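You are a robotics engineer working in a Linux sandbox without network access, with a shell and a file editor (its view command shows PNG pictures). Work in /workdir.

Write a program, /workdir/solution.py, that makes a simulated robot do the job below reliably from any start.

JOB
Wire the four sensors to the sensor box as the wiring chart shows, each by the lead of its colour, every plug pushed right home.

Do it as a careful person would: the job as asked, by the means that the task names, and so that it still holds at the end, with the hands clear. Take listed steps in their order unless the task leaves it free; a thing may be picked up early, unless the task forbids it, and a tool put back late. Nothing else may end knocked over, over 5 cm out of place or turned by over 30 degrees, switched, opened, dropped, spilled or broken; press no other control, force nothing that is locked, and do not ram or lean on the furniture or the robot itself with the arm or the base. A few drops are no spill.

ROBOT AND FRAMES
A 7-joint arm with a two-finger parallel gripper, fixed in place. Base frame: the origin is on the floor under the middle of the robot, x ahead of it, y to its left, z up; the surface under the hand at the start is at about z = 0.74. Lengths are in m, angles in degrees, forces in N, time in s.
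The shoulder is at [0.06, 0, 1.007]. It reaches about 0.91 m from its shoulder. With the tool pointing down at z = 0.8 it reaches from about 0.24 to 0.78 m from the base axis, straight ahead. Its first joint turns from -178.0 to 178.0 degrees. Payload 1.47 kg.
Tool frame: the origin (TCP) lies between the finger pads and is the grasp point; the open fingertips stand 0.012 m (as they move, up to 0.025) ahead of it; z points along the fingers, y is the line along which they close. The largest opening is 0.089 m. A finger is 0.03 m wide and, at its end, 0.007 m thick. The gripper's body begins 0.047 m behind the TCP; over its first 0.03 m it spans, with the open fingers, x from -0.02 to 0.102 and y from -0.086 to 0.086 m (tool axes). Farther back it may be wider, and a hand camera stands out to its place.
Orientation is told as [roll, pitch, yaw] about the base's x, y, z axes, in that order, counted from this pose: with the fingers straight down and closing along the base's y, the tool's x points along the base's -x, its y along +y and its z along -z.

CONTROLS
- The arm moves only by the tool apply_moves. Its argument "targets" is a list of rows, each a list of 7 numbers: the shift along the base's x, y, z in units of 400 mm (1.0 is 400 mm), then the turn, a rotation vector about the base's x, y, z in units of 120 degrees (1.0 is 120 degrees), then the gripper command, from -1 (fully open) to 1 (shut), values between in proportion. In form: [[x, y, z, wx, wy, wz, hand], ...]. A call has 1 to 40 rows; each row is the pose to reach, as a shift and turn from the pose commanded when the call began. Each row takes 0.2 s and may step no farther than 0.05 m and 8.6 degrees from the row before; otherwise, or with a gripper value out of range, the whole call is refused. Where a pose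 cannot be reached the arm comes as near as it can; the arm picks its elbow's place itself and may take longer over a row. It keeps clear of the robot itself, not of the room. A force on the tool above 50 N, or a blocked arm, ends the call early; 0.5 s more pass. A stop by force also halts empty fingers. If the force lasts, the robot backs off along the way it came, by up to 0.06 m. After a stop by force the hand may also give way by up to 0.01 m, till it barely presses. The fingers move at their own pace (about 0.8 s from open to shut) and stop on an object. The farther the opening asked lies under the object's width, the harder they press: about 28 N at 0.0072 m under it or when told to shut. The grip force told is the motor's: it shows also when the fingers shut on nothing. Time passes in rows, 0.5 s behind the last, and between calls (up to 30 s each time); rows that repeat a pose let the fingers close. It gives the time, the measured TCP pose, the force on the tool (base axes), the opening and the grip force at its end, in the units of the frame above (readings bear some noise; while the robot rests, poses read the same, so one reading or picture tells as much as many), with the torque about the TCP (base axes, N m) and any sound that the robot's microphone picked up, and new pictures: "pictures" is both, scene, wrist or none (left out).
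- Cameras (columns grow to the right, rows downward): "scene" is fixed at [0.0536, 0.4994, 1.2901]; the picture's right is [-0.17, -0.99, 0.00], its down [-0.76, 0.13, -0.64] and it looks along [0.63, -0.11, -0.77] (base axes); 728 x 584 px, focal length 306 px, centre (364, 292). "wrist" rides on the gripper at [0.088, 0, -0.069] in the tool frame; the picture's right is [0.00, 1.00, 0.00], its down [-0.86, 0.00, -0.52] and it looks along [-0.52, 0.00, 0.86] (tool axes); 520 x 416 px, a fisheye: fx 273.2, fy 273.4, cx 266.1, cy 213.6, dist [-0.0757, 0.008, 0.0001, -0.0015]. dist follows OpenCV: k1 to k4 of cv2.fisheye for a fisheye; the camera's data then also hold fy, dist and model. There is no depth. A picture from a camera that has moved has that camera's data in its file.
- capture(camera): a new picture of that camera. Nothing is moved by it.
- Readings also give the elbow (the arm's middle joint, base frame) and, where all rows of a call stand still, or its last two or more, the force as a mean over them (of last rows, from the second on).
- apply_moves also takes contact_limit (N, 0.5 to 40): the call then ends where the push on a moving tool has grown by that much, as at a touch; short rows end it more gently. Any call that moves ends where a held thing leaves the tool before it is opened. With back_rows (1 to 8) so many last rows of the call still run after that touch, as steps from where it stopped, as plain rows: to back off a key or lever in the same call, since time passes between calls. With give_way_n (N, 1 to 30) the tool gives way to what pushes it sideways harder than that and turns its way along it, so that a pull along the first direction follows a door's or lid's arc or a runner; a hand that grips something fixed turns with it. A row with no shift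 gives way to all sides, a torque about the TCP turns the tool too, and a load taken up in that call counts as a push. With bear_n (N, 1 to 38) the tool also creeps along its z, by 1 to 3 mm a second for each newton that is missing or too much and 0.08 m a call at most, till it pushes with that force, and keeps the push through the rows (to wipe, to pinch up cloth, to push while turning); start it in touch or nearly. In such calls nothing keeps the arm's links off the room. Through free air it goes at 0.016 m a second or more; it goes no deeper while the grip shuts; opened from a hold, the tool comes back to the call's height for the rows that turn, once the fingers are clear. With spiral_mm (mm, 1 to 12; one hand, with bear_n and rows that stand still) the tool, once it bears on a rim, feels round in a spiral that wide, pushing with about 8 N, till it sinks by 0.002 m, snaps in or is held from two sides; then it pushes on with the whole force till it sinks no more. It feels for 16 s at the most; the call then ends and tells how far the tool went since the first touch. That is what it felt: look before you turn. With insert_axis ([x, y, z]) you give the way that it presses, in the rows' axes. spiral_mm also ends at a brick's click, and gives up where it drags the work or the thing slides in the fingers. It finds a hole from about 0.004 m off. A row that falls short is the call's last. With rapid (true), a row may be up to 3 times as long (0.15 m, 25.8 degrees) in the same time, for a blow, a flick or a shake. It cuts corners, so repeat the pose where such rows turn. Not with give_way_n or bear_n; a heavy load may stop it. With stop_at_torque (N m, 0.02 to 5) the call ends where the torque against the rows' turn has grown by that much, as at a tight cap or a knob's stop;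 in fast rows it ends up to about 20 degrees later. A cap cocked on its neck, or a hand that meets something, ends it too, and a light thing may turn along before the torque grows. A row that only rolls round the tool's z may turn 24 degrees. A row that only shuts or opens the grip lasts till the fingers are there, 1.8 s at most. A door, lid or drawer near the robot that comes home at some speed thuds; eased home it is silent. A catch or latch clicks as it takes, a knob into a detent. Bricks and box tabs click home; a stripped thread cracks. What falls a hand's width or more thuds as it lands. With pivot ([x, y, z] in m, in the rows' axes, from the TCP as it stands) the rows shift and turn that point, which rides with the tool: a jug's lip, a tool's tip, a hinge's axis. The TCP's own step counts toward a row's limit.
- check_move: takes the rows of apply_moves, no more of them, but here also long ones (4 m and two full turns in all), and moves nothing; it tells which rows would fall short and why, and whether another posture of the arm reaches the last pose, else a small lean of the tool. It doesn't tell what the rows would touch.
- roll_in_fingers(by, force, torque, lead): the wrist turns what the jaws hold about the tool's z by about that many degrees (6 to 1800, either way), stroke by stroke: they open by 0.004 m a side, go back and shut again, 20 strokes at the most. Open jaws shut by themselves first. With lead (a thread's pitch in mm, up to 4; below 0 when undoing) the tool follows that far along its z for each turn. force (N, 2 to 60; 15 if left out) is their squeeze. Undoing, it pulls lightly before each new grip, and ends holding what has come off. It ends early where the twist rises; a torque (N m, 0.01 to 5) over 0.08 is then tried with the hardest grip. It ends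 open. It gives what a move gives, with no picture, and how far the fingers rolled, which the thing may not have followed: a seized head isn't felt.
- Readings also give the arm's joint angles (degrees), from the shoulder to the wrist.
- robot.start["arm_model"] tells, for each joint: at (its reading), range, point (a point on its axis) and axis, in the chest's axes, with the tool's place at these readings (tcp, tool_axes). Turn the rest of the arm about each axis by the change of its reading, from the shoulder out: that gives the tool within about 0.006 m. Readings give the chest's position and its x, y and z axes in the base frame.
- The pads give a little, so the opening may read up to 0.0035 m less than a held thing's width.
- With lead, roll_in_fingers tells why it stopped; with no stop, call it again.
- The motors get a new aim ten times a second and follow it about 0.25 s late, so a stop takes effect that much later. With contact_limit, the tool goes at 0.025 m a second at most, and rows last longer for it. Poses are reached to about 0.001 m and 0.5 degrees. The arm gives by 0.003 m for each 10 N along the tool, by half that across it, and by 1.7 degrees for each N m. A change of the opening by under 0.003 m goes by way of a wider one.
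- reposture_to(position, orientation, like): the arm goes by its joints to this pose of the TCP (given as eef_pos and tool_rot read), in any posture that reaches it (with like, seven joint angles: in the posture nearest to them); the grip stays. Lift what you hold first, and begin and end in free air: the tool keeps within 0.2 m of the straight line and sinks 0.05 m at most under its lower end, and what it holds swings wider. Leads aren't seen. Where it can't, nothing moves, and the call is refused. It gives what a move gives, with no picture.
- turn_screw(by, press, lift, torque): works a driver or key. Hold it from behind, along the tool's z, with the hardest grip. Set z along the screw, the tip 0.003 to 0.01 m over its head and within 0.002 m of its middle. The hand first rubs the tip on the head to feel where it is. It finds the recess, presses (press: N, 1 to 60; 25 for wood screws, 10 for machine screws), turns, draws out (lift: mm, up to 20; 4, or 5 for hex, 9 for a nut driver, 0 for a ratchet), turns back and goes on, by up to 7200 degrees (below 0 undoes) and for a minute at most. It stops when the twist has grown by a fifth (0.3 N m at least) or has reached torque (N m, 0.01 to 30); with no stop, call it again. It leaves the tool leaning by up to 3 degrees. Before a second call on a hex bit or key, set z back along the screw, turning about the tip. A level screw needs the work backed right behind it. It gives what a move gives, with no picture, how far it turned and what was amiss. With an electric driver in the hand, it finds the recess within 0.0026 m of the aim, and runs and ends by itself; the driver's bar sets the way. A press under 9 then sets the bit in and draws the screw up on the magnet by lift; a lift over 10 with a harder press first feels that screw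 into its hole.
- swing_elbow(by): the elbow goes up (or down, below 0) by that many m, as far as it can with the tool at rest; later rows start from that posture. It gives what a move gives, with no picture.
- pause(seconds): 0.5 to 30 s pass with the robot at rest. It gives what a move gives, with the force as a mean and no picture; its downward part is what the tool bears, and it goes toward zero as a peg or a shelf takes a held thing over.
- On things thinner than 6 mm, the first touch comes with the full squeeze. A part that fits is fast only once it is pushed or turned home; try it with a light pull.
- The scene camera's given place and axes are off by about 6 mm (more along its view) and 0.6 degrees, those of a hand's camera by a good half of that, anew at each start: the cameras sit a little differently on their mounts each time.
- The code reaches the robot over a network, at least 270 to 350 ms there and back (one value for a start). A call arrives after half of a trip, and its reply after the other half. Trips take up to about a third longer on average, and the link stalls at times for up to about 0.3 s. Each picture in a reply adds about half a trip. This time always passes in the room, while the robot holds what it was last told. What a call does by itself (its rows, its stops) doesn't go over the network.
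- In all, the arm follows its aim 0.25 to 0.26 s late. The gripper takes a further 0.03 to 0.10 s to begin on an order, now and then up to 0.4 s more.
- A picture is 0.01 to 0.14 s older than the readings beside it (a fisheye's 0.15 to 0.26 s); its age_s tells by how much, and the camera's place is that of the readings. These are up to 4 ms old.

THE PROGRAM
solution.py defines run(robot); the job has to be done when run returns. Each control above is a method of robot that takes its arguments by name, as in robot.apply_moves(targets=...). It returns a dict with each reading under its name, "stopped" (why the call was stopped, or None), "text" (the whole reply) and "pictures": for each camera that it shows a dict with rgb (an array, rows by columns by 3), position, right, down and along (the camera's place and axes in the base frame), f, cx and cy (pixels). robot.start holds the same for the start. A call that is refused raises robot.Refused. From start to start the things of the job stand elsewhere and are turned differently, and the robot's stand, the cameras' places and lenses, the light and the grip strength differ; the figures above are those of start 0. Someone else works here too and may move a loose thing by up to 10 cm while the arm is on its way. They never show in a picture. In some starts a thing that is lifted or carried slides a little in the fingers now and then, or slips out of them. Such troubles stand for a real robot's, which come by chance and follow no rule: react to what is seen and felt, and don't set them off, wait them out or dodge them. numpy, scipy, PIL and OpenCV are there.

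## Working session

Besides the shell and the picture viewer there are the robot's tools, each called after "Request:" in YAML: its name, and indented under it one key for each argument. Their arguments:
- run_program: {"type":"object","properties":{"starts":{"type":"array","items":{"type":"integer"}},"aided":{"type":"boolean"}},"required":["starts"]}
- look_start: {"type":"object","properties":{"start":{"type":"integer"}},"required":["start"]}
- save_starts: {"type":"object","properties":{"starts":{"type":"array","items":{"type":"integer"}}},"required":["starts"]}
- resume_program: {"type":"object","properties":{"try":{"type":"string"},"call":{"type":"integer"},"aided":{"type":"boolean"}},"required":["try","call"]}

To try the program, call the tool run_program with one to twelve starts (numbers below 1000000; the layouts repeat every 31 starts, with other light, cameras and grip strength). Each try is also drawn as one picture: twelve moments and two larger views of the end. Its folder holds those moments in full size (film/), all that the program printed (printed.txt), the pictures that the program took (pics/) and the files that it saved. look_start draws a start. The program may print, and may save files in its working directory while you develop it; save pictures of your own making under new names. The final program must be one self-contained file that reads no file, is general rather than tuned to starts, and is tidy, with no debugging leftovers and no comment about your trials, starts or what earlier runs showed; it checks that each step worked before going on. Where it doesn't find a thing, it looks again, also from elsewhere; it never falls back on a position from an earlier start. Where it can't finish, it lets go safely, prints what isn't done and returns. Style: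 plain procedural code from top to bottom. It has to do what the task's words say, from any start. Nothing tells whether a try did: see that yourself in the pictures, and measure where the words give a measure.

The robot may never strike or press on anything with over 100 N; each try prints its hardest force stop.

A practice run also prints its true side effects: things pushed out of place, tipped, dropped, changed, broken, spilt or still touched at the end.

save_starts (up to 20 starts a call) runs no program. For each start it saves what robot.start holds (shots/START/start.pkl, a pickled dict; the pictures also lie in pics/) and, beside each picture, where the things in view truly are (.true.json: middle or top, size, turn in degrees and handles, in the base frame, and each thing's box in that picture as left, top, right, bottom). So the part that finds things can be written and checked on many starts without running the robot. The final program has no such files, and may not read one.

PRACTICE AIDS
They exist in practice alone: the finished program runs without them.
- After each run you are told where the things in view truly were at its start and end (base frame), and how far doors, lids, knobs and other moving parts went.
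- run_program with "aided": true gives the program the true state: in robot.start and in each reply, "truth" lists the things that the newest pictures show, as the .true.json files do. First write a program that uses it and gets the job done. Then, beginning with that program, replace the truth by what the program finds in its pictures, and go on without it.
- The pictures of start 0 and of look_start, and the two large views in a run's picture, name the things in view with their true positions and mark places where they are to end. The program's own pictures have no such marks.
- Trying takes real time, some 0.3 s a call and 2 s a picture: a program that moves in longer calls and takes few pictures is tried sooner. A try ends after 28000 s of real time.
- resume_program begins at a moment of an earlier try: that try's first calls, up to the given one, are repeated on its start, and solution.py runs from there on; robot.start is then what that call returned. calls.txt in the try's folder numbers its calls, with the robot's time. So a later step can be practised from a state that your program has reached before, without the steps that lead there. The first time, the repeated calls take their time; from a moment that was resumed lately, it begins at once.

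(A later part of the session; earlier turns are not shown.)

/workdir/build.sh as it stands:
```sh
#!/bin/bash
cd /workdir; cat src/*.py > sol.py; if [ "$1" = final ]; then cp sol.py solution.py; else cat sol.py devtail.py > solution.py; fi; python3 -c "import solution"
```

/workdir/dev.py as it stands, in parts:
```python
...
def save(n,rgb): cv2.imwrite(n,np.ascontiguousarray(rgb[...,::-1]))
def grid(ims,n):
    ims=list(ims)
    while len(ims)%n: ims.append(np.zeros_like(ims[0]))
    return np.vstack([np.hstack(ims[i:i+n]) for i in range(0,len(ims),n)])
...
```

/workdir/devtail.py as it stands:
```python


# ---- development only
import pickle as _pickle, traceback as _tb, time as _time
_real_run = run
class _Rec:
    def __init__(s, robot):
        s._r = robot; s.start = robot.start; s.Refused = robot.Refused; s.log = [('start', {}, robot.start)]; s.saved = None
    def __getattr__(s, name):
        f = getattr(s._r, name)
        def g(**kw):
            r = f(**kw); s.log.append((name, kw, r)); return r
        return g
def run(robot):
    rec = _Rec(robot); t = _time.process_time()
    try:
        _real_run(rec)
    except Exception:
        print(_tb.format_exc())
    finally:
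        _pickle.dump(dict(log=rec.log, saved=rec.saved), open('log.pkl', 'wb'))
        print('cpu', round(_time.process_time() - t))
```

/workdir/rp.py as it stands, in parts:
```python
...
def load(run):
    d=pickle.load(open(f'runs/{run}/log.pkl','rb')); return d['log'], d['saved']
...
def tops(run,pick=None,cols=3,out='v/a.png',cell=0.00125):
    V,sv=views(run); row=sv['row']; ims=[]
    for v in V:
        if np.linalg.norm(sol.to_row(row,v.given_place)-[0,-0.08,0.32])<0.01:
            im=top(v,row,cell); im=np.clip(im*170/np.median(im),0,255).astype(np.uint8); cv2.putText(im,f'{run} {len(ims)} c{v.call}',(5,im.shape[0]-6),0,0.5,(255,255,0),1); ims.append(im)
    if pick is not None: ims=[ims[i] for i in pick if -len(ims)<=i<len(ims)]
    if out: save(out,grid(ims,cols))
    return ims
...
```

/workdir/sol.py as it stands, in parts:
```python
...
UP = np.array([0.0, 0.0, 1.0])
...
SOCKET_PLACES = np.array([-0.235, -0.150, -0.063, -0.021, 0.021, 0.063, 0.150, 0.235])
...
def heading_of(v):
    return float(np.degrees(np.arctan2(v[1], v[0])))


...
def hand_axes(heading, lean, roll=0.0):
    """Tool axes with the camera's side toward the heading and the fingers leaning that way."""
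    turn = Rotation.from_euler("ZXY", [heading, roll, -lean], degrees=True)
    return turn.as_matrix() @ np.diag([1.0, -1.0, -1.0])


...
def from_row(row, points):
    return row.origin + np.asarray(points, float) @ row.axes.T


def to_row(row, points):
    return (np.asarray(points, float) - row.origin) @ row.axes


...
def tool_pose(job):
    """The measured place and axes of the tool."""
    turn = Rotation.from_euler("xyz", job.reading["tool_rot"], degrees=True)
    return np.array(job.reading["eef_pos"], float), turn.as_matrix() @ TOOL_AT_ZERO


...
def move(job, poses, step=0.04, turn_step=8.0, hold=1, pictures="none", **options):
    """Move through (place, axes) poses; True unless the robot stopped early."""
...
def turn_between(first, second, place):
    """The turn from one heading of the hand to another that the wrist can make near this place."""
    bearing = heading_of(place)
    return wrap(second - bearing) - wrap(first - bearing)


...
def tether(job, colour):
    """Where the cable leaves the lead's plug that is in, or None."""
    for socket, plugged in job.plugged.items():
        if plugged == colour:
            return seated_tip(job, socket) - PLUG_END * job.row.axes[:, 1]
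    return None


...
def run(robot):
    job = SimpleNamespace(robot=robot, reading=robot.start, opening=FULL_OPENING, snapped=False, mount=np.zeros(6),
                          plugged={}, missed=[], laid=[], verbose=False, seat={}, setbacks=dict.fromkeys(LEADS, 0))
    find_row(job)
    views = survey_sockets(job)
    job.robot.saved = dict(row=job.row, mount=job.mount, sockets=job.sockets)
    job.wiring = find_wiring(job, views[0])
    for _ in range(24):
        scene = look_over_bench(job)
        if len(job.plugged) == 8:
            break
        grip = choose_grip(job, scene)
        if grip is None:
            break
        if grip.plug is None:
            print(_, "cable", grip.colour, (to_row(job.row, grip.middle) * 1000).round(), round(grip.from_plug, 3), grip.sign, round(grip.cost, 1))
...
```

View /workdir/v/a.png

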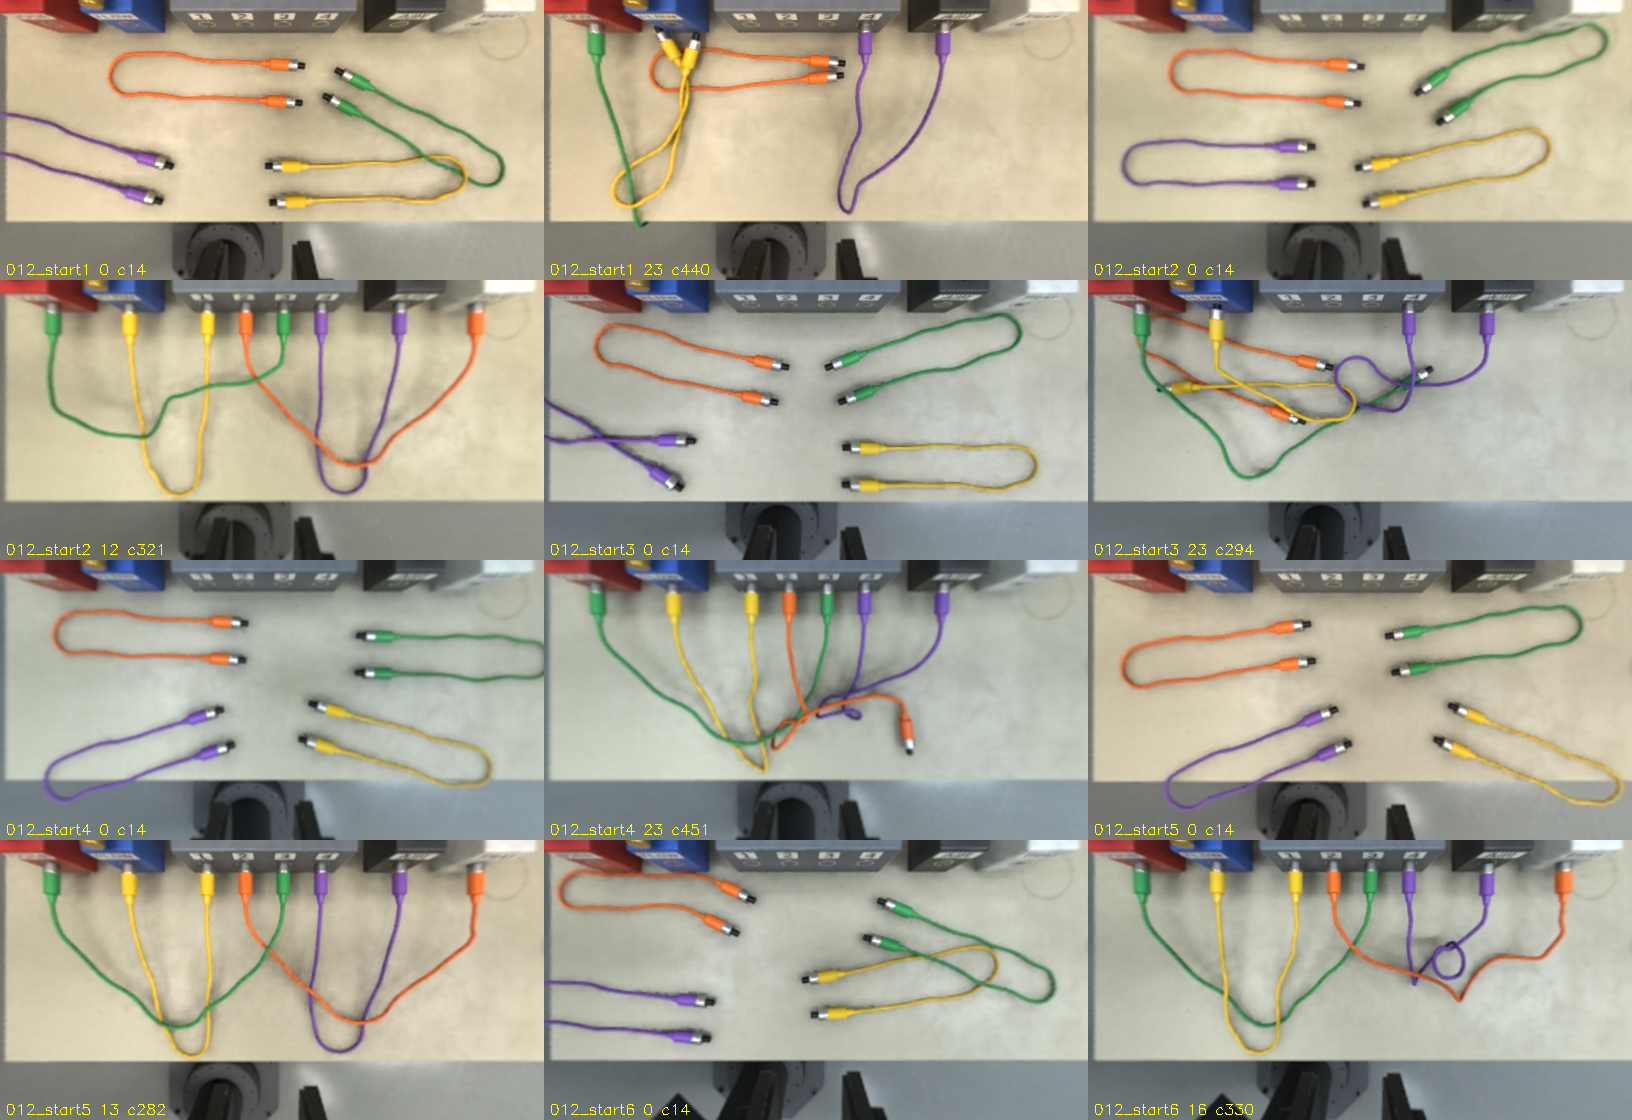

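View /workdir/start0/pics/000_scene.png

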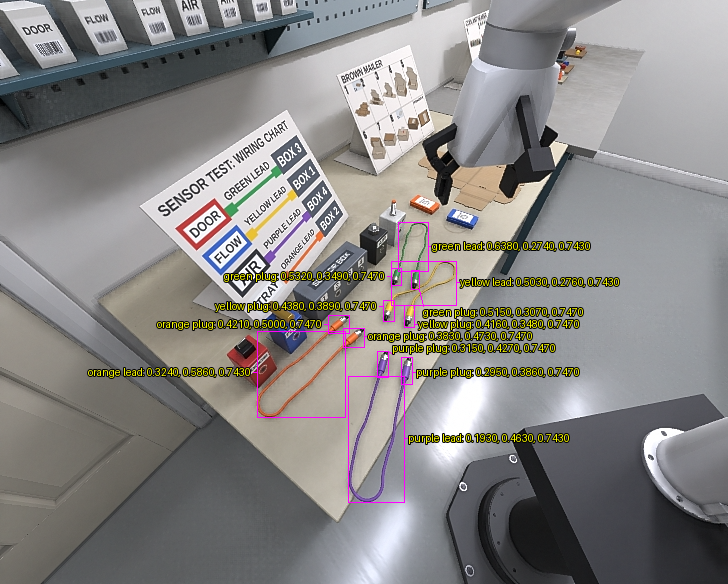

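```bash
cd /workdir && cat runs/010_start0/printed.txt runs/010_start10/printed.txt | grep -v "^ " ; cat > t.py <<'E'
from rp import *
ims=tops('010_start0',out=None,cell=0.0017)[:12]+tops('010_start10',out=None,cell=0.0017)[:12]
save('v/a.png',grid(ims,4))
E
python3 t.py; ls runs/011_start0/film runs/011_start0/pics; python3 -c "import mujoco" 
```

```text
0 green DOOR [ 143. -102.    8.] 112 0.0 20 0
1 cable green [-164. -184.    6.] 0.048 1 2.2
2 green BOX 3 [-133. -155.    8.] -56 0.0 20 0
3 orange TRAY [-80. -78.   8.] -98 0.0 20 0
4 orange BOX 2 [401.  -9.   5.] 78 0.0 20 0
5 orange BOX 2 [396. -13.   9.] 82 0.0 20 0
6 cable orange [  67. -132.   33.] 0.093 1 3.0
7 orange BOX 2 [-77. -87.  10.] 60 0.0 20 0
8 purple AIR [ -82. -220.    8.] -84 0.0 20 0
9 purple BOX 4 [ -37. -224.    9.] 87 0.0 20 0
10 cable yellow [ 160. -185.    4.] 0.11 1 3.2
11 yellow FLOW [ -99. -170.    7.] 27 2.0 20 0
12 cable yellow [  30. -210.    4.] 0.042 1 0.5
13 cable yellow [-111. -210.    4.] 0.063 1 1.3
14 yellow BOX 1 [-225. -150.    6.] 17 0.0 20 0
8 [0.3, -1.0, -0.4, 0.1, -0.8, 0.4, 0.5, -0.1] 0.61
cpu 45
0 green DOOR [ 52. -80.   7.] 79 0.0 20 0
1 green BOX 3 [-84. -38.  10.] -25 1.1 20 0
2 yellow FLOW [ 129. -216.    9.] 89 0.0 20 0
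3 cable yellow [-138. -215.    4.] 0.128 1 3.9
4 yellow BOX 1 [  78. -109.    8.] -69 0.0 20 0
5 purple AIR [   5. -203.    9.] -120 0.0 20 0
6 purple BOX 4 [ 84. -65.   8.] 12 0.0 20 0
7 cable orange [-113.  -66.    4.] 0.026 -1 1.6
8 orange TRAY [   8. -170.    8.] -55 1.5 20 0
9 orange BOX 2 [ -57. -127.   26.] -83 4.3 30 0
10 orange BOX 2 [ -76. -125.   12.] 75 0.0 20 0
8 [-0.9, -1.2, -0.7, -0.8, -0.5, 0.1, -0.2, -0.9] 0.6
cpu 37
runs/011_start0/film:
00_0s.png
01_13s.png
02_19s.png
03_31s.png
04_39s.png
05_52s.png
06_58s.png
07_67s.png
08_71s.png
09_77s.png
10_81s.png
11_82s.png

runs/011_start0/pics:
030_wrist.json
030_wrist.png
031_scene.json
031_scene.png
032_scene.json
032_scene.png
033_scene.json
033_scene.png
034_scene.json
034_scene.png
035_scene.json
035_scene.png
036_scene.json
036_scene.png
037_scene.json
037_scene.png
```

View /workdir/v/a.png

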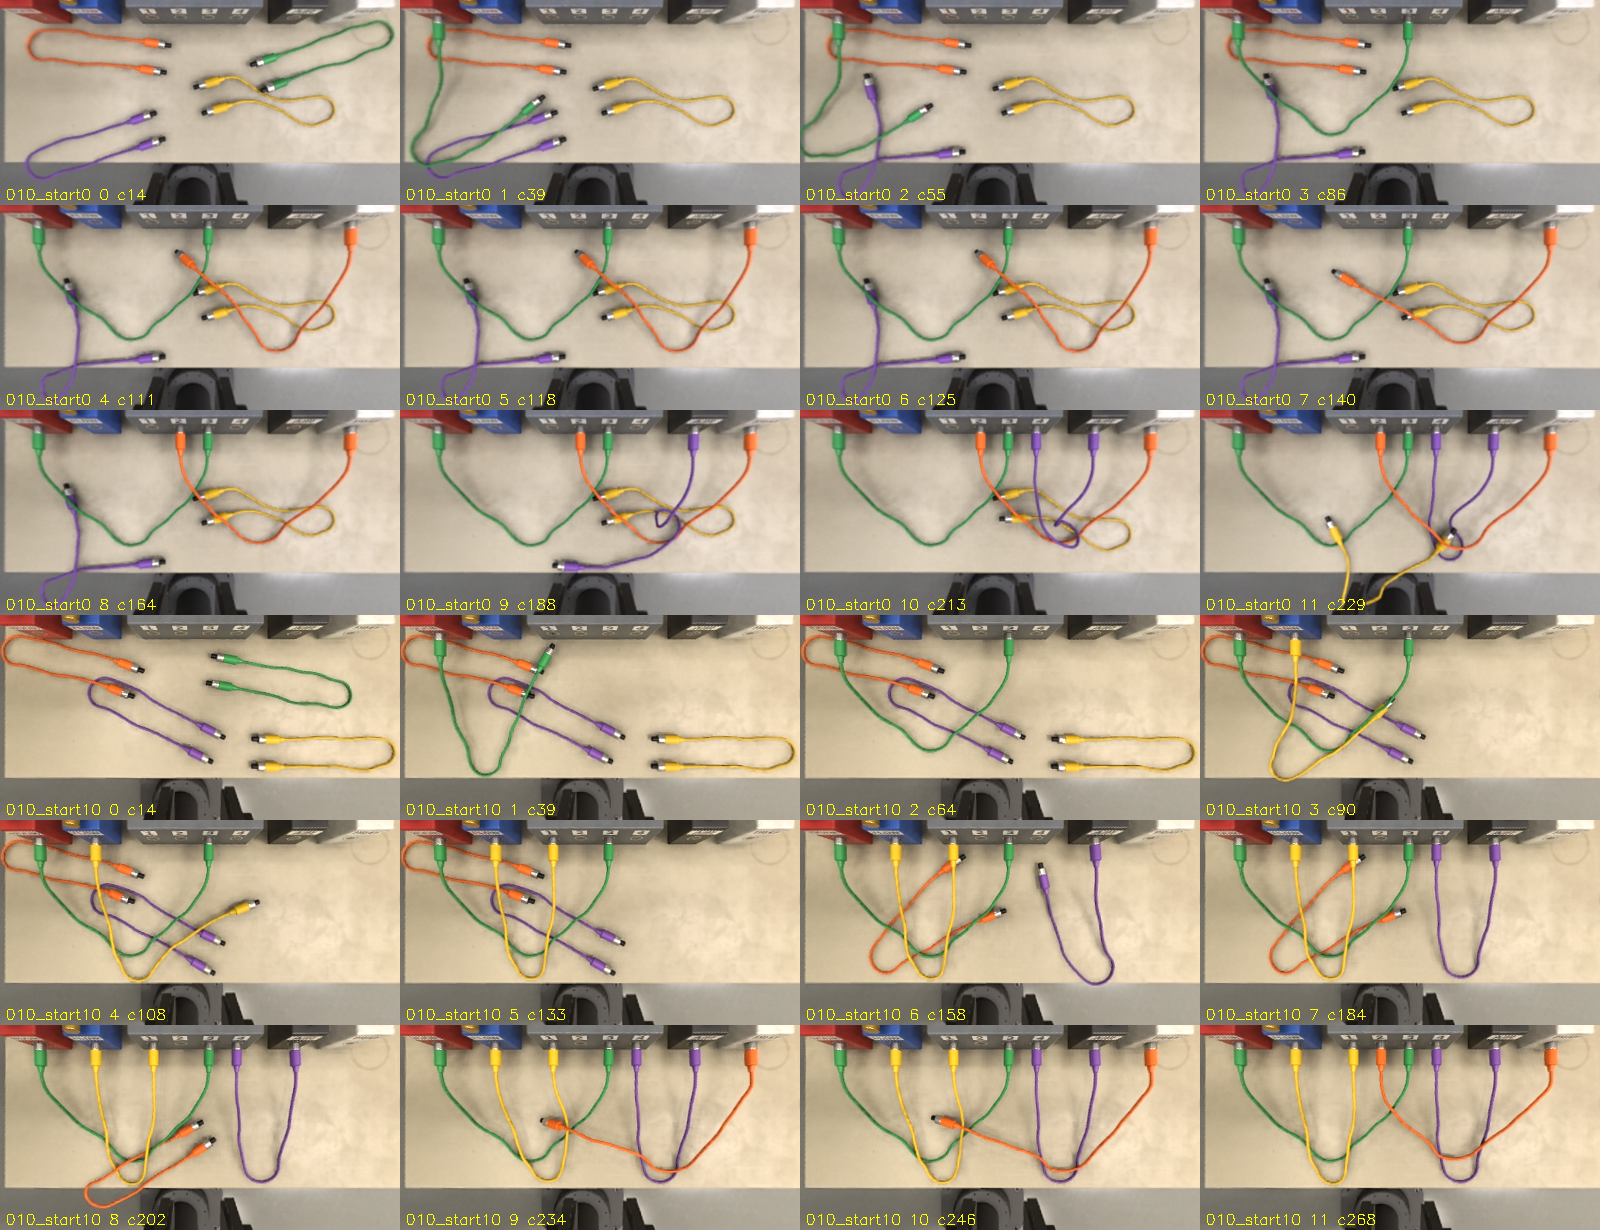

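```bash
cd /workdir && head -30 runs/012_start4/calls.txt | cut -c1-150; cat > t.py <<'E'
from rp import *
for r in ['012_start1','012_start2','012_start3','012_start4','012_start5','012_start6','012_start15','012_start20']:
    log,sv=load(r); print(r, sv['row'].origin.round(3), round(sv['row'].heading,1), np.round(log[0][2]['pictures']['scene']['position'],2))
E
python3 t.py; cat kin.py | head -60
```

```text
1 3.9 s reposture_to
2 6.3 s apply_moves
3 9.5 s apply_moves
4 12.8 s apply_moves
5 15.3 s apply_moves
6 18.7 s apply_moves
7 22.1 s apply_moves
8 25.4 s apply_moves
9 28.8 s apply_moves
10 31.2 s apply_moves
11 35.7 s apply_moves
12 41.1 s reposture_to
13 42.9 s apply_moves
14 45.7 s apply_moves
15 48.4 s apply_moves
16 58.5 s reposture_to
17 60.6 s apply_moves
18 62.5 s apply_moves
19 64.7 s apply_moves
20 66.9 s apply_moves
21 88.7 s apply_moves
22 92.5 s apply_moves
23 94.0 s apply_moves
24 95.3 s apply_moves
25 96.7 s apply_moves
26 98.0 s apply_moves
27 101.2 s apply_moves
28 103.3 s apply_moves
29 105.3 s apply_moves
30 107.5 s apply_moves
012_start1 [0.597 0.371 0.74 ] 45.0 [0.22 0.65 1.29]
012_start2 [0.562 0.406 0.74 ] 45.0 [ 0.05 -0.64  1.29]
012_start3 [0.527 0.371 0.74 ] 45.0 [ 0.22 -0.65  1.29]
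012_start4 [0.527 0.442 0.741] 45.0 [ 0.22 -0.65  1.29]
012_start5 [0.597 0.371 0.74 ] 45.1 [0.4  0.5  1.29]
012_start6 [0.526 0.3   0.741] 45.1 [0.05 0.5  1.29]
012_start15 [0.456 0.512 0.74 ] 45.0 [ 0.22 -0.49  1.29]
012_start20 [0.597 0.371 0.74 ] 45.1 [0.05 0.5  1.45]
from dev import *
from scipy.spatial.transform import Rotation as Rot
R0=np.diag([-1.,1.,-1.])
def fk(M,q,chest):
    R=np.eye(3);t=np.zeros(3)
    for a,p,ax,qq in zip(M['at'],M['point'],M['axis'],q):
        ax=np.array(ax)/np.linalg.norm(ax);Rj=Rot.from_rotvec(ax*np.radians(qq-a)).as_matrix();p=np.array(p)
        t=t+R@(p-Rj@p);R=R@Rj
    return R@np.array(M['tcp'])+t+chest, R@np.array(M['tool_axes']).T
Z=np.array([0,0,1.])
def corr(c,x):
    A=np.array([c['right'],c['down'],c['along']]).T
    u,_,v=np.linalg.svd(A);A=u@v
    B=A@Rot.from_rotvec(x[3:6]).as_matrix()
    d=dict(c);d['position']=c['position']+A@x[:3];d['right'],d['down'],d['along']=B.T
    if len(x)>6: d['f']=c['f']*(1+x[6]);d['fy']=c['fy']*(1+x[6])
    return d
def dirv(a): return np.array([np.cos(np.radians(a)),np.sin(np.radians(a)),0])
def pose(r): return np.array(r['eef_pos']),Rot.from_euler('xyz',r['tool_rot'],degrees=True).as_matrix()@R0
up=lambda im,s=1.5: cv2.resize(im,None,fx=s,fy=s,interpolation=cv2.INTER_CUBIC)
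```

View /workdir/runs/011_start0/film.png

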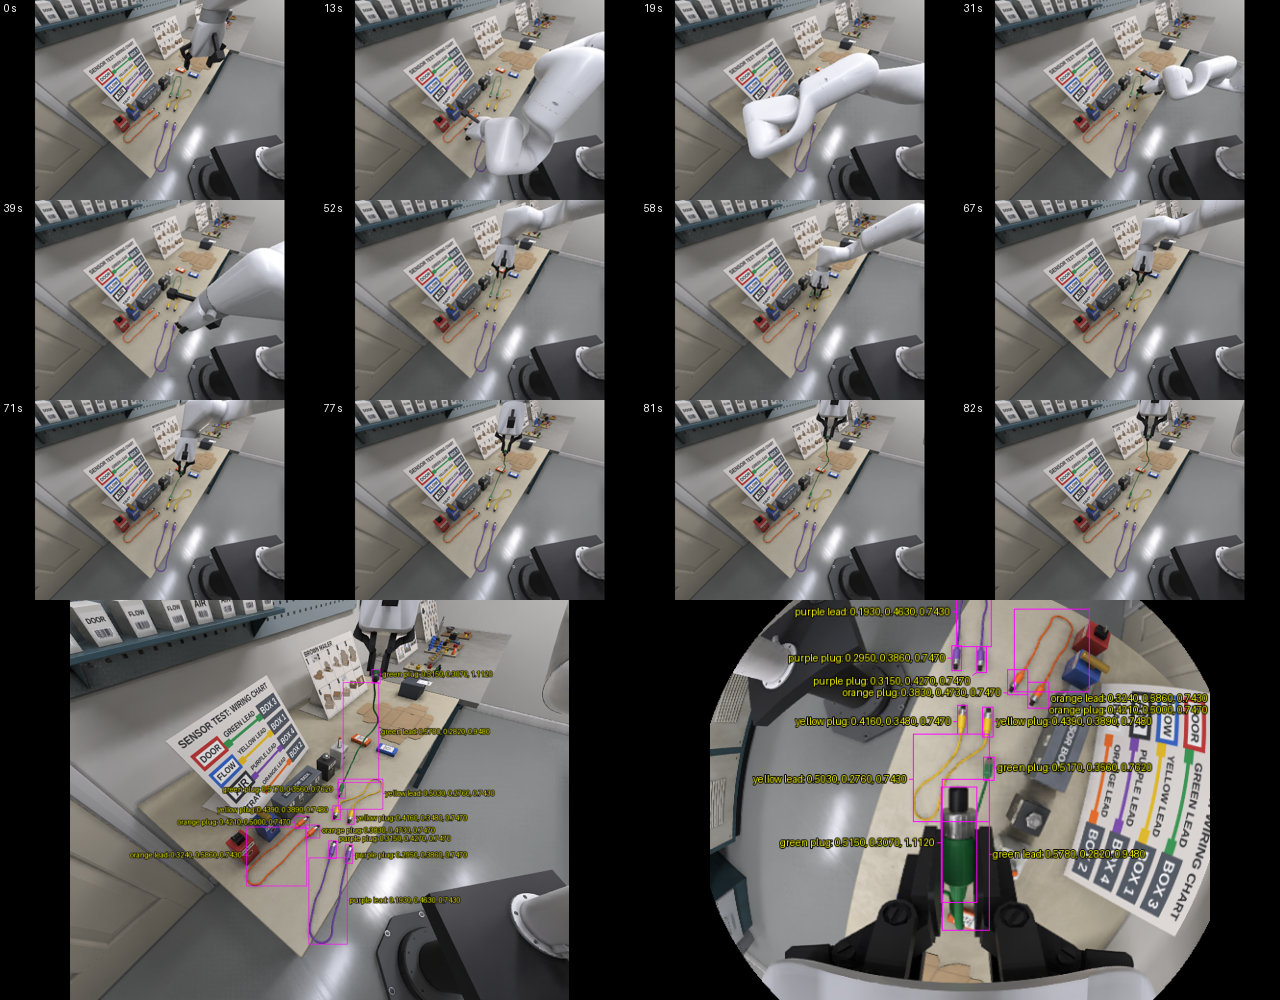

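```bash
cd /workdir && cp -r src src_012 && cat > exp_tail.py <<'E'

def hang(job, landing, goal, lean):
    place, axes = tool_pose(job)
    start_heading, start_lean = heading_of(axes[:, 0]), np.degrees(np.arcsin(axes[2, 0]))
    turn = turn_between(start_heading, job.row.heading, place)
    s, d, z = to_row(job.row, place)
    H = job.row.heading
    way = [(place + 0.025 * UP, axes), (from_row(job.row, [s, -0.12, 0.28]), hand_axes(start_heading, start_lean)),
           (from_row(job.row, [s, -0.12, 0.35]), hand_axes(start_heading + turn / 2, 30)),
           (from_row(job.row, [s, -0.12, 0.48]), hand_axes(H, 40)),
           (from_row(job.row, [landing[0], landing[1], 0.48]), hand_axes(H, 40))]
    ok = move(job, way, step=0.025, hold=3, contact_limit=4, pictures="both")
    show(job, "hang %s" % ok)
    ok = move(job, [(from_row(job.row, [landing[0], landing[1], 0.36]), hand_axes(H, 30))], step=0.025, hold=3, contact_limit=4, pictures="both")
    show(job, "land %s" % ok)
    ok = move(job, [(goal, hand_axes(H, lean))], step=0.025, hold=3, contact_limit=4, pictures="both")
    show(job, "standoff %s" % ok)
    return ok

def show(job, what):
    T = {tuple(t['centre']) for t in job.reading.get('truth', []) if t['name'] == job.colour + ' plug'}
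    print('   ', what, (to_row(job.row, tool_pose(job)[0]) * 1000).round(), [(to_row(job.row, t) * 1000).round().tolist() for t in T], 'short' if 'short' in job.reading['text'] else '')

_carry = carry
def carry(job, colour, slack, goal, heading, lean, **options):
    job.colour = colour
    if tether(job, colour) is None and 'pictures' in options:
        side = 1 if job.socket == min(job.wiring[colour]) else -1
        landing = (SOCKET_PLACES[job.socket] + side * 0.13, -0.09)
        print('    aim', np.round(landing, 3))
        return hang(job, landing, goal, lean)
    return _carry(job, colour, slack, goal, heading, lean, **options)
_plug_in = plug_in
def plug_in(job, held, socket):
    job.socket = socket
    return _plug_in(job, held, socket)
E
sed -i 's/for _ in range(24):/for _ in range(14):/' src/90_run.py; ./build.sh; cat sol.py exp_tail.py devtail.py > solution.py; python3 -c "import solution"
```

```text
(no output)
```

Request:
run_program:
  starts: [1,3,4,6]
  aided: true

```text
start 1: the program ran to its end; ended at 963 s after 285 calls; force stops 0; side effects: none; picture: runs/013_start1/film.png
truly, at the start (base frame, m): green lead middle [0.654, 0.123, 0.744]; green plug middle [0.602, 0.238, 0.747], turned -163.0 degrees; green plug middle [0.635, 0.25, 0.747], turned -164.0 degrees; yellow lead middle [0.578, 0.131, 0.745]; yellow plug middle [0.472, 0.199, 0.747], turned -132.0 degrees; yellow plug middle [0.499, 0.234, 0.747], turned -135.0 degrees; purple lead middle [0.307, 0.457, 0.743]; purple plug middle [0.346, 0.335, 0.747], turned 29.0 degrees; purple plug middle [0.387, 0.357, 0.747], turned -154.0 degrees; orange lead middle [0.485, 0.406, 0.743]; orange plug middle [0.551, 0.296, 0.747], turned 44.0 degrees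; orange plug middle [0.586, 0.326, 0.747], turned 42.0 degrees
truly, at the end (base frame, m): green lead middle [0.435, 0.36, 0.766]; green plug middle [0.419, 0.525, 0.78], turned 134.0 degrees; green plug middle [0.6, 0.344, 0.78], turned 137.0 degrees; yellow lead middle [0.42, 0.35, 0.759]; yellow plug middle [0.479, 0.465, 0.78], turned 130.0 degrees; yellow plug middle [0.541, 0.404, 0.78], turned 139.0 degrees; purple lead middle [0.578, 0.193, 0.76]; purple plug middle [0.692, 0.253, 0.78], turned -50.0 degrees; purple plug middle [0.63, 0.315, 0.78], turned -45.0 degrees; orange lead middle [0.595, 0.213, 0.777]; orange plug middle [0.752, 0.193, 0.78], turned -45.0 degrees; orange plug middle [0.571, 0.374, 0.78], turned 135.0 degrees; blue case middle [0.82, 0.007, 0.748], turned -42.0 degrees; orange case middle [0.905, 0.092, 0.748], turned -49.0 degrees
truly, parts that move: brown mailer left inner wall turns from 90 (shut) to 0 (open) degrees: -0 at the start, -0 to -0 on the way, -0 at the end; brown mailer left wall top turns from 90 (shut) to 0 (open) degrees: -0 at the start, -0 to -0 on the way, -0 at the end
0 yellow FLOW [  39. -210.    8.] 93 0.0 20 0
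    aim [-0.02 -0.09]
    hang True [-21. -91. 481.] [[-8.0, -145.0, 46.0], [-21.0, -72.0, 464.0]] 
    land True [-20. -91. 362.] [[-21.0, -76.0, 342.0], [-23.0, -164.0, 24.0]] 
    standoff True [-149.  -88.   98.] [[35.0, -84.0, 7.0], [-149.0, -77.0, 77.0]] 
1 yellow BOX 1 [ 30. -89.   7.] -43 2.9 30 0
2 green DOOR [  47. -132.    8.] 62 0.0 20 0
    aim [-0.105 -0.09 ]
    hang True [-106.  -90.  480.] [[-105.0, -74.0, 462.0], [-79.0, -152.0, 42.0]] 
    land True [-104.  -91.  362.] [[-76.0, -158.0, 23.0], [-104.0, -79.0, 342.0]] 
    standoff True [-234.  -86.  100.] [[-76.0, -158.0, 23.0], [-234.0, -77.0, 78.0]] 
3 green BOX 3 [ -78. -162.   27.] -12 3.4 30 0
   not picked
4 cable green [-108. -180.   21.] 0.021 1 0.4
   cable 0.0037 0.5
5 green BOX 3 [  43. -186.    8.] -59 0.0 20 0
6 cable purple [-212. -185.    5.] 0.036 1 0.3
   cable 0.0042 2.0
7 purple AIR [102. -78.   8.] -44 0.0 20 0
    aim [ 0.02 -0.09]
    hang True [ 22. -90. 479.] [[22.0, -73.0, 461.0], [35.0, -148.0, 44.0]] 
    land True [ 19. -89. 359.] [[13.0, -156.0, 13.0], [18.0, -75.0, 339.0]] 
    standoff True [148. -88. 104.] [[148.0, -78.0, 82.0], [8.0, -161.0, 8.0]] 
8 purple BOX 4 [  24. -147.    9.] 21 0.0 20 0
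9 cable orange [-35. -69.   5.] 0.03 1 1.0
   cable 0.0039 1.8
10 orange TRAY [ 181. -112.   15.] -33 0.0 20 0
    aim [ 0.105 -0.09 ]
    hang True [106. -92. 478.] [[71.0, -129.0, 38.0], [106.0, -75.0, 462.0]] 
    land True [104. -90. 362.] [[104.0, -76.0, 343.0], [72.0, -123.0, 27.0]] 
    standoff True [235. -85. 102.] [[72.0, -123.0, 27.0], [235.0, -75.0, 81.0]] 
11 orange BOX 2 [  38. -127.   12.] 79 0.0 20 0
8 [-1.3, -0.7, -0.9, -0.9, -0.8, 0.3, -0.8, -0.6] 0.57
cpu 106

start 3: the program ran to its end; ended at 913 s after 283 calls; force stops 0; side effects: none; picture: runs/013_start3/film.png
truly, at the start (base frame, m): green lead middle [0.62, 0.217, 0.743]; green plug middle [0.499, 0.254, 0.747], turned -116.0 degrees; green plug middle [0.517, 0.296, 0.747], turned 67.0 degrees; yellow lead middle [0.529, 0.097, 0.743]; yellow plug middle [0.424, 0.171, 0.747], turned 49.0 degrees; yellow plug middle [0.457, 0.203, 0.747], turned 45.0 degrees; purple lead middle [0.219, 0.471, 0.745]; purple plug middle [0.256, 0.351, 0.748], turned -1.0 degrees; purple plug middle [0.296, 0.376, 0.747], turned 44.0 degrees; orange lead middle [0.361, 0.458, 0.743]; orange plug middle [0.406, 0.34, 0.747], turned -159.0 degrees; orange plug middle [0.447, 0.361, 0.747], turned 35.0 degrees
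truly, at the end (base frame, m): green lead middle [0.621, 0.219, 0.743]; green plug middle [0.505, 0.266, 0.748], turned -120.0 degrees; green plug middle [0.517, 0.296, 0.747], turned 67.0 degrees; yellow lead middle [0.355, 0.342, 0.767]; yellow plug middle [0.409, 0.464, 0.781], turned -104.0 degrees; yellow plug middle [0.47, 0.403, 0.781], turned 146.0 degrees; purple lead middle [0.496, 0.22, 0.768]; purple plug middle [0.62, 0.252, 0.777], turned 107.0 degrees; purple plug middle [0.559, 0.314, 0.781], turned 147.0 degrees; orange lead middle [0.586, 0.236, 0.779]; orange plug middle [0.681, 0.193, 0.78], turned 123.0 degrees; orange plug middle [0.5, 0.372, 0.78], turned 138.0 degrees; blue case middle [0.75, 0.007, 0.748], turned -42.0 degrees; orange case middle [0.834, 0.092, 0.748], turned -49.0 degrees; wiring chart middle [0.792, 0.499, 0.873], turned -64.0 degrees; brown mailer left inner wall middle [0.834, -0.055, 0.741], turned to -0.0 degrees (shut 90.0, open 0.0)
truly, parts that move: brown mailer left inner wall turns from 90 (shut) to 0 (open) degrees: -0 at the start, -0 to -0 on the way, -0 at the end; brown mailer left wall top turns from 90 (shut) to 0 (open) degrees: -0 at the start, -0 to -0 on the way, -0 at the end
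0 yellow FLOW [  75. -215.    8.] 89 0.0 20 0
    aim [-0.02 -0.09]
    hang True [-21. -90. 480.] [[-15.0, -146.0, 43.0], [-21.0, -74.0, 462.0]] 
    land True [-19. -91. 361.] [[-19.0, -77.0, 341.0], [-14.0, -163.0, 23.0]] 
    standoff True [-150.  -86.  100.] [[7.0, -144.0, 8.0], [-150.0, -77.0, 78.0]] 
1 yellow BOX 1 [   3. -146.    7.] -53 0.0 20 0
2 purple AIR [-183. -202.    9.] -123 1.5 20 0
    aim [ 0.02 -0.09]
    hang True [ 20. -90. 480.] [[20.0, -73.0, 463.0], [27.0, -146.0, 47.0]] 
    land True [ 19. -91. 360.] [[20.0, -77.0, 341.0], [23.0, -160.0, 24.0]] 
    standoff True [151. -86. 101.] [[46.0, -134.0, 7.0], [150.0, -76.0, 81.0]] 
   peck 0 0.2 [-0.1 -0.1 -0.4]
   peck 0 1.9 [ 0.2 -0.4  1.4]
   peck 0 -1.5 [-0.1  3.7 -2.1]
3 purple BOX 4 [  49. -132.    7.] 85 4.1 30 0
   short 0.006507738452940726
   not picked
4 purple BOX 4 [  49. -132.    8.] 85 3.6 30 0
   short 0.004807738452940691
   not picked
5 purple BOX 4 [  49. -132.    8.] 85 1.1 20 0
6 cable orange [-118.  -95.    5.] 0.031 1 0.0
   cable 0.0039 1.6
7 cable orange [-103. -154.    4.] 0.041 1 0.5
   cable 0.0041 1.4
8 orange BOX 2 [  21. -120.    7.] -85 5.6 20 0
    aim [ 0.109 -0.09 ]
    hang True [109. -91. 479.] [[105.0, -151.0, 50.0], [109.0, -74.0, 462.0]] 
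    land True [109. -90. 361.] [[109.0, -76.0, 341.0], [95.0, -151.0, 19.0]] 
    standoff True [-21. -87. 101.] [[95.0, -151.0, 19.0], [-21.0, -77.0, 80.0]] 
   peck 0 0.2 [0.  0.9 0.3]
   peck 0 1.9 [-0.3  4.2  1.6]
9 cable orange [ 53. -72.  54.] 0.116 1 3.9
   cable 0.0022 -0.4
10 orange TRAY [  73. -194.    7.] 119 5.3 20 0
11 cable purple [ 125. -208.    4.] 0.217 1 7.7
   cable 0.0038 1.4
12 cable purple [138. -88.  36.] 0.245 1 8.6
   cable 0.0036 -0.1
13 purple AIR [152. -36.  37.] 15 4.5 30 0
   not picked
5 [-1.9, -1.1, 0.6, -0.8, -2.2, -0.1] 0.31
cpu 111

start 4: the program ran to its end; ended at 997 s after 298 calls; force stops 0; side effects: none; picture: runs/013_start4/film.png
truly, at the start (base frame, m): green lead middle [0.657, 0.194, 0.743]; green plug middle [0.554, 0.27, 0.747], turned -140.0 degrees; green plug middle [0.587, 0.302, 0.747], turned 45.0 degrees; yellow lead middle [0.521, 0.159, 0.743]; yellow plug middle [0.44, 0.258, 0.747], turned 35.0 degrees; yellow plug middle [0.481, 0.28, 0.747], turned 30.0 degrees; purple lead middle [0.241, 0.423, 0.743]; purple plug middle [0.343, 0.345, 0.747], turned -117.0 degrees; purple plug middle [0.364, 0.386, 0.747], turned -117.0 degrees; orange lead middle [0.366, 0.526, 0.743]; orange plug middle [0.432, 0.417, 0.747], turned 44.0 degrees; orange plug middle [0.467, 0.447, 0.747], turned 42.0 degrees
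truly, at the end (base frame, m): green lead middle [0.369, 0.424, 0.768]; green plug middle [0.349, 0.596, 0.78], turned -45.0 degrees; green plug middle [0.529, 0.415, 0.78], turned -49.0 degrees; yellow lead middle [0.361, 0.409, 0.765]; yellow plug middle [0.408, 0.535, 0.78], turned -63.0 degrees; yellow plug middle [0.47, 0.474, 0.781], turned 145.0 degrees; purple lead middle [0.5, 0.352, 0.805]; purple plug middle [0.619, 0.323, 0.78], turned 140.0 degrees; purple plug middle [0.559, 0.385, 0.78], turned 141.0 degrees; orange lead middle [0.52, 0.281, 0.764]; orange plug middle [0.681, 0.264, 0.78], turned 134.0 degrees; orange plug middle [0.5, 0.445, 0.78], turned -48.0 degrees; blue case middle [0.75, 0.078, 0.748], turned -42.0 degrees; orange case middle [0.834, 0.163, 0.748], turned -49.0 degrees
truly, parts that move: brown mailer left inner wall turns from 90 (shut) to 0 (open) degrees: -0 at the start, -0 to -0 on the way, -0 at the end; brown mailer left wall top turns from 90 (shut) to 0 (open) degrees: -0 at the start, -0 to -0 on the way, -0 at the end; brown mailer left outer wall turns from 90 (shut) to 0 (open) degrees: -0 at the start, -0 to -0 on the way, -0 at the end; brown mailer left front ear turns from 90 (shut) to 0 (open) degrees: -0 at the start, -0 to -0 on the way, -0 at the end; brown mailer left back ear turns from 90 (shut) to 0 (open) degrees: 0 at the start, 0 to 0 on the way, 0 at the end
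0 yellow FLOW [  75. -192.    7.] 74 0.0 20 0
    aim [-0.02 -0.09]
    hang True [-20. -90. 481.] [[-5.0, -148.0, 45.0], [-20.0, -73.0, 464.0]] 
    land True [-21. -91. 360.] [[-21.0, -77.0, 340.0]] 
    standoff True [-149.  -87.  100.] [[-13.0, -136.0, 7.0], [-149.0, -76.0, 78.0]] 
1 yellow BOX 1 [ -17. -139.    8.] -50 0.0 20 0
2 cable purple [-128. -170.    5.] 0.029 1 0.1
   cable 0.0039 1.0
3 purple AIR [ -40. -193.    9.] -81 0.0 20 0
    aim [ 0.02 -0.09]
    hang True [ 19. -90. 479.] [[19.0, -73.0, 461.0], [11.0, -146.0, 42.0]] 
    land True [ 20. -90. 360.] [[20.0, -77.0, 340.0]] 
    standoff True [150. -86. 103.] [[3.0, -93.0, 7.0], [150.0, -76.0, 80.0]] 
4 purple BOX 4 [  1. -96.   7.] 33 0.0 20 0
   no nose 0.015
   peck 0 0.2 [-0.2  0.6  0.1]
   peck 0 1.9 [1.6 4.3 0.8]
5 cable green [192. -80.   6.] 0.029 1 0.1
   cable 0.004 0.6
6 green DOOR [  -3. -159.   10.] 57 0.0 20 0
    aim [-0.105 -0.09 ]
    hang True [-105.  -90.  481.] [[-62.0, -141.0, 39.0], [-105.0, -74.0, 465.0]] 
    land True [-106.  -90.  360.] [[-62.0, -141.0, 39.0], [-106.0, -77.0, 341.0]] 
    standoff True [-235.  -86.  100.] [[-235.0, -75.0, 79.0], [-62.0, -141.0, 39.0]] 
7 cable green [-100. -159.   17.] 0.042 1 0.5
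   cable 0.0033 -0.1
8 green BOX 3 [  43. -158.    7.] -89 0.0 20 0
9 cable orange [-104.  -80.    5.] 0.03 1 0.0
   cable 0.0038 0.6
10 orange TRAY [ 103. -176.    7.] -150 0.0 20 0
    aim [ 0.105 -0.09 ]
    hang True [104. -90. 482.] [[-48.0, -145.0, 67.0], [105.0, -73.0, 464.0]] 
    land True [106. -90. 360.] [[105.0, -76.0, 340.0], [-48.0, -145.0, 67.0]] 
    standoff True [233. -87.  99.] [[-48.0, -145.0, 67.0], [233.0, -77.0, 77.0]] 
11 cable orange [  31. -163.   14.] 0.069 1 1.6
   cable 0.0035 -0.7
12 orange BOX 2 [  43. -164.    7.] 86 0.0 20 0
8 [-0.6, -0.2, -1.6, 0.3, 0.3, 0.0, 0.7, 0.8] 0.57
cpu 83

start 6: the program ran to its end; ended at 1016 s after 297 calls; force stops 0; side effects: none; picture: runs/013_start6/film.png
truly, at the start (base frame, m): green lead middle [0.602, 0.065, 0.745]; green plug middle [0.53, 0.171, 0.748], turned -141.0 degrees; green plug middle [0.573, 0.189, 0.747], turned -157.0 degrees; yellow lead middle [0.537, 0.102, 0.743]; yellow plug middle [0.423, 0.154, 0.747], turned 52.0 degrees; yellow plug middle [0.447, 0.195, 0.747], turned 153.0 degrees; purple lead middle [0.215, 0.372, 0.743]; purple plug middle [0.276, 0.259, 0.747], turned 40.0 degrees; purple plug middle [0.312, 0.288, 0.747], turned -149.0 degrees; orange lead middle [0.354, 0.441, 0.743]; orange plug middle [0.401, 0.331, 0.747], turned 20.0 degrees; orange plug middle [0.445, 0.346, 0.747], turned 20.0 degrees; wiring chart middle [0.733, 0.455, 0.873], turned -34.0 degrees
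truly, at the end (base frame, m): green lead middle [0.365, 0.287, 0.76]; green plug middle [0.349, 0.453, 0.781], turned 149.0 degrees; green plug middle [0.529, 0.274, 0.779], turned 127.0 degrees; yellow lead middle [0.357, 0.272, 0.759]; yellow plug middle [0.409, 0.395, 0.78], turned -35.0 degrees; yellow plug middle [0.47, 0.333, 0.78], turned -39.0 degrees; purple lead middle [0.503, 0.126, 0.758]; purple plug middle [0.621, 0.182, 0.78], turned -117.0 degrees; purple plug middle [0.559, 0.244, 0.779], turned -135.0 degrees; orange lead middle [0.569, 0.178, 0.778]; orange plug middle [0.5, 0.303, 0.78], turned -45.0 degrees; orange plug middle [0.68, 0.123, 0.781], turned -37.0 degrees; blue case middle [0.75, -0.064, 0.748], turned -42.0 degrees; orange case middle [0.834, 0.021, 0.748], turned -49.0 degrees
truly, parts that move: brown mailer left inner wall turns from 90 (shut) to 0 (open) degrees: -0 at the start, -0 to -0 on the way, -0 at the end; brown mailer left wall top turns from 90 (shut) to 0 (open) degrees: -0 at the start, -0 to -0 on the way, -0 at the end
0 purple AIR [-155. -205.    6.] -96 0.0 20 0
    aim [ 0.02 -0.09]
    hang True [ 21. -91. 479.] [[21.0, -74.0, 460.0], [11.0, -147.0, 41.0]] 
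    land True [ 18. -89. 363.] [[18.0, -74.0, 341.0], [18.0, -162.0, 23.0]] 
    standoff True [150. -87. 100.] [[20.0, -153.0, 8.0], [150.0, -76.0, 76.0]] 
1 purple BOX 4 [  23. -154.   11.] 59 5.3 20 0
   short 0.009826214832090008
   not picked
2 green DOOR [101. -90.   8.] 73 3.2 20 0
    aim [-0.105 -0.09 ]
    hang True [-105.  -89.  481.] [[-105.0, -73.0, 462.0], [-96.0, -144.0, 40.0]] 
    land True [-105.  -92.  357.] [[-103.0, -161.0, 21.0], [-105.0, -80.0, 335.0]] 
    standoff True [-235.  -85.  104.] [[-235.0, -77.0, 80.0], [-82.0, -138.0, 7.0]] 
3 green BOX 3 [ -87. -139.    7.] -46 0.0 20 0
4 yellow BOX 1 [  25. -129.    8.] 94 4.3 30 0
    aim [-0.193 -0.09 ]
    hang True [-192.  -90.  481.] [[-198.0, -144.0, 44.0], [-192.0, -72.0, 461.0]] 
    land True [-193.  -92.  361.] [[-192.0, -78.0, 338.0], [-187.0, -164.0, 13.0]] 
    standoff True [-63. -89.  99.] [[-63.0, -75.0, 77.0], [-199.0, -152.0, 7.0]] 
5 yellow FLOW [-199. -159.    6.] 28 0.1 20 0
6 purple BOX 4 [ -18. -162.    7.] 67 0.0 20 0
7 cable orange [-310.  -17.    3.] 0.204 1 7.0
   cable 0.0042 0.5
8 cable orange [ 246. -126.    6.] 0.155 1 5.0
   cable 0.0036 1.0
9 cable orange [ 111. -125.   64.] 0.088 1 2.3
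   cable 0.0038 -0.9
10 cable orange [-240. -226.   26.] 0.14 1 5.4
   cable 0.0037 0.5
11 orange BOX 2 [ -53. -195.   11.] 81 0.0 20 0
    aim [ 0.109 -0.09 ]
    hang True [110. -90. 480.] [[110.0, -73.0, 464.0], [107.0, -139.0, 80.0]] 
    land True [110. -90. 360.] [[132.0, -143.0, 17.0], [109.0, -75.0, 341.0]] 
    standoff True [-21. -90. 102.] [[112.0, -147.0, 10.0], [-21.0, -78.0, 80.0]] 
12 orange TRAY [ 117. -142.   14.] 113 0.0 20 0
   no nose 0.0148
   peck 0 0.2 [ 0.2  0.4 -0.5]
   peck 0 1.9 [1.8 3.2 0.8]
8 [1.3, -0.4, -0.1, 0.2, 0.0, 0.7, 0.3, 0.8] 0.37
cpu 83
```

```bash
cd /workdir && cat > t.py <<'E'
from rp import *
ims=tops('013_start3',out=None,cell=0.0017)[:14]+tops('013_start6',out=None,cell=0.0017)[:14]
save('v/a.png',grid(ims,4))
E
python3 t.py
```

```text
(no output)
```

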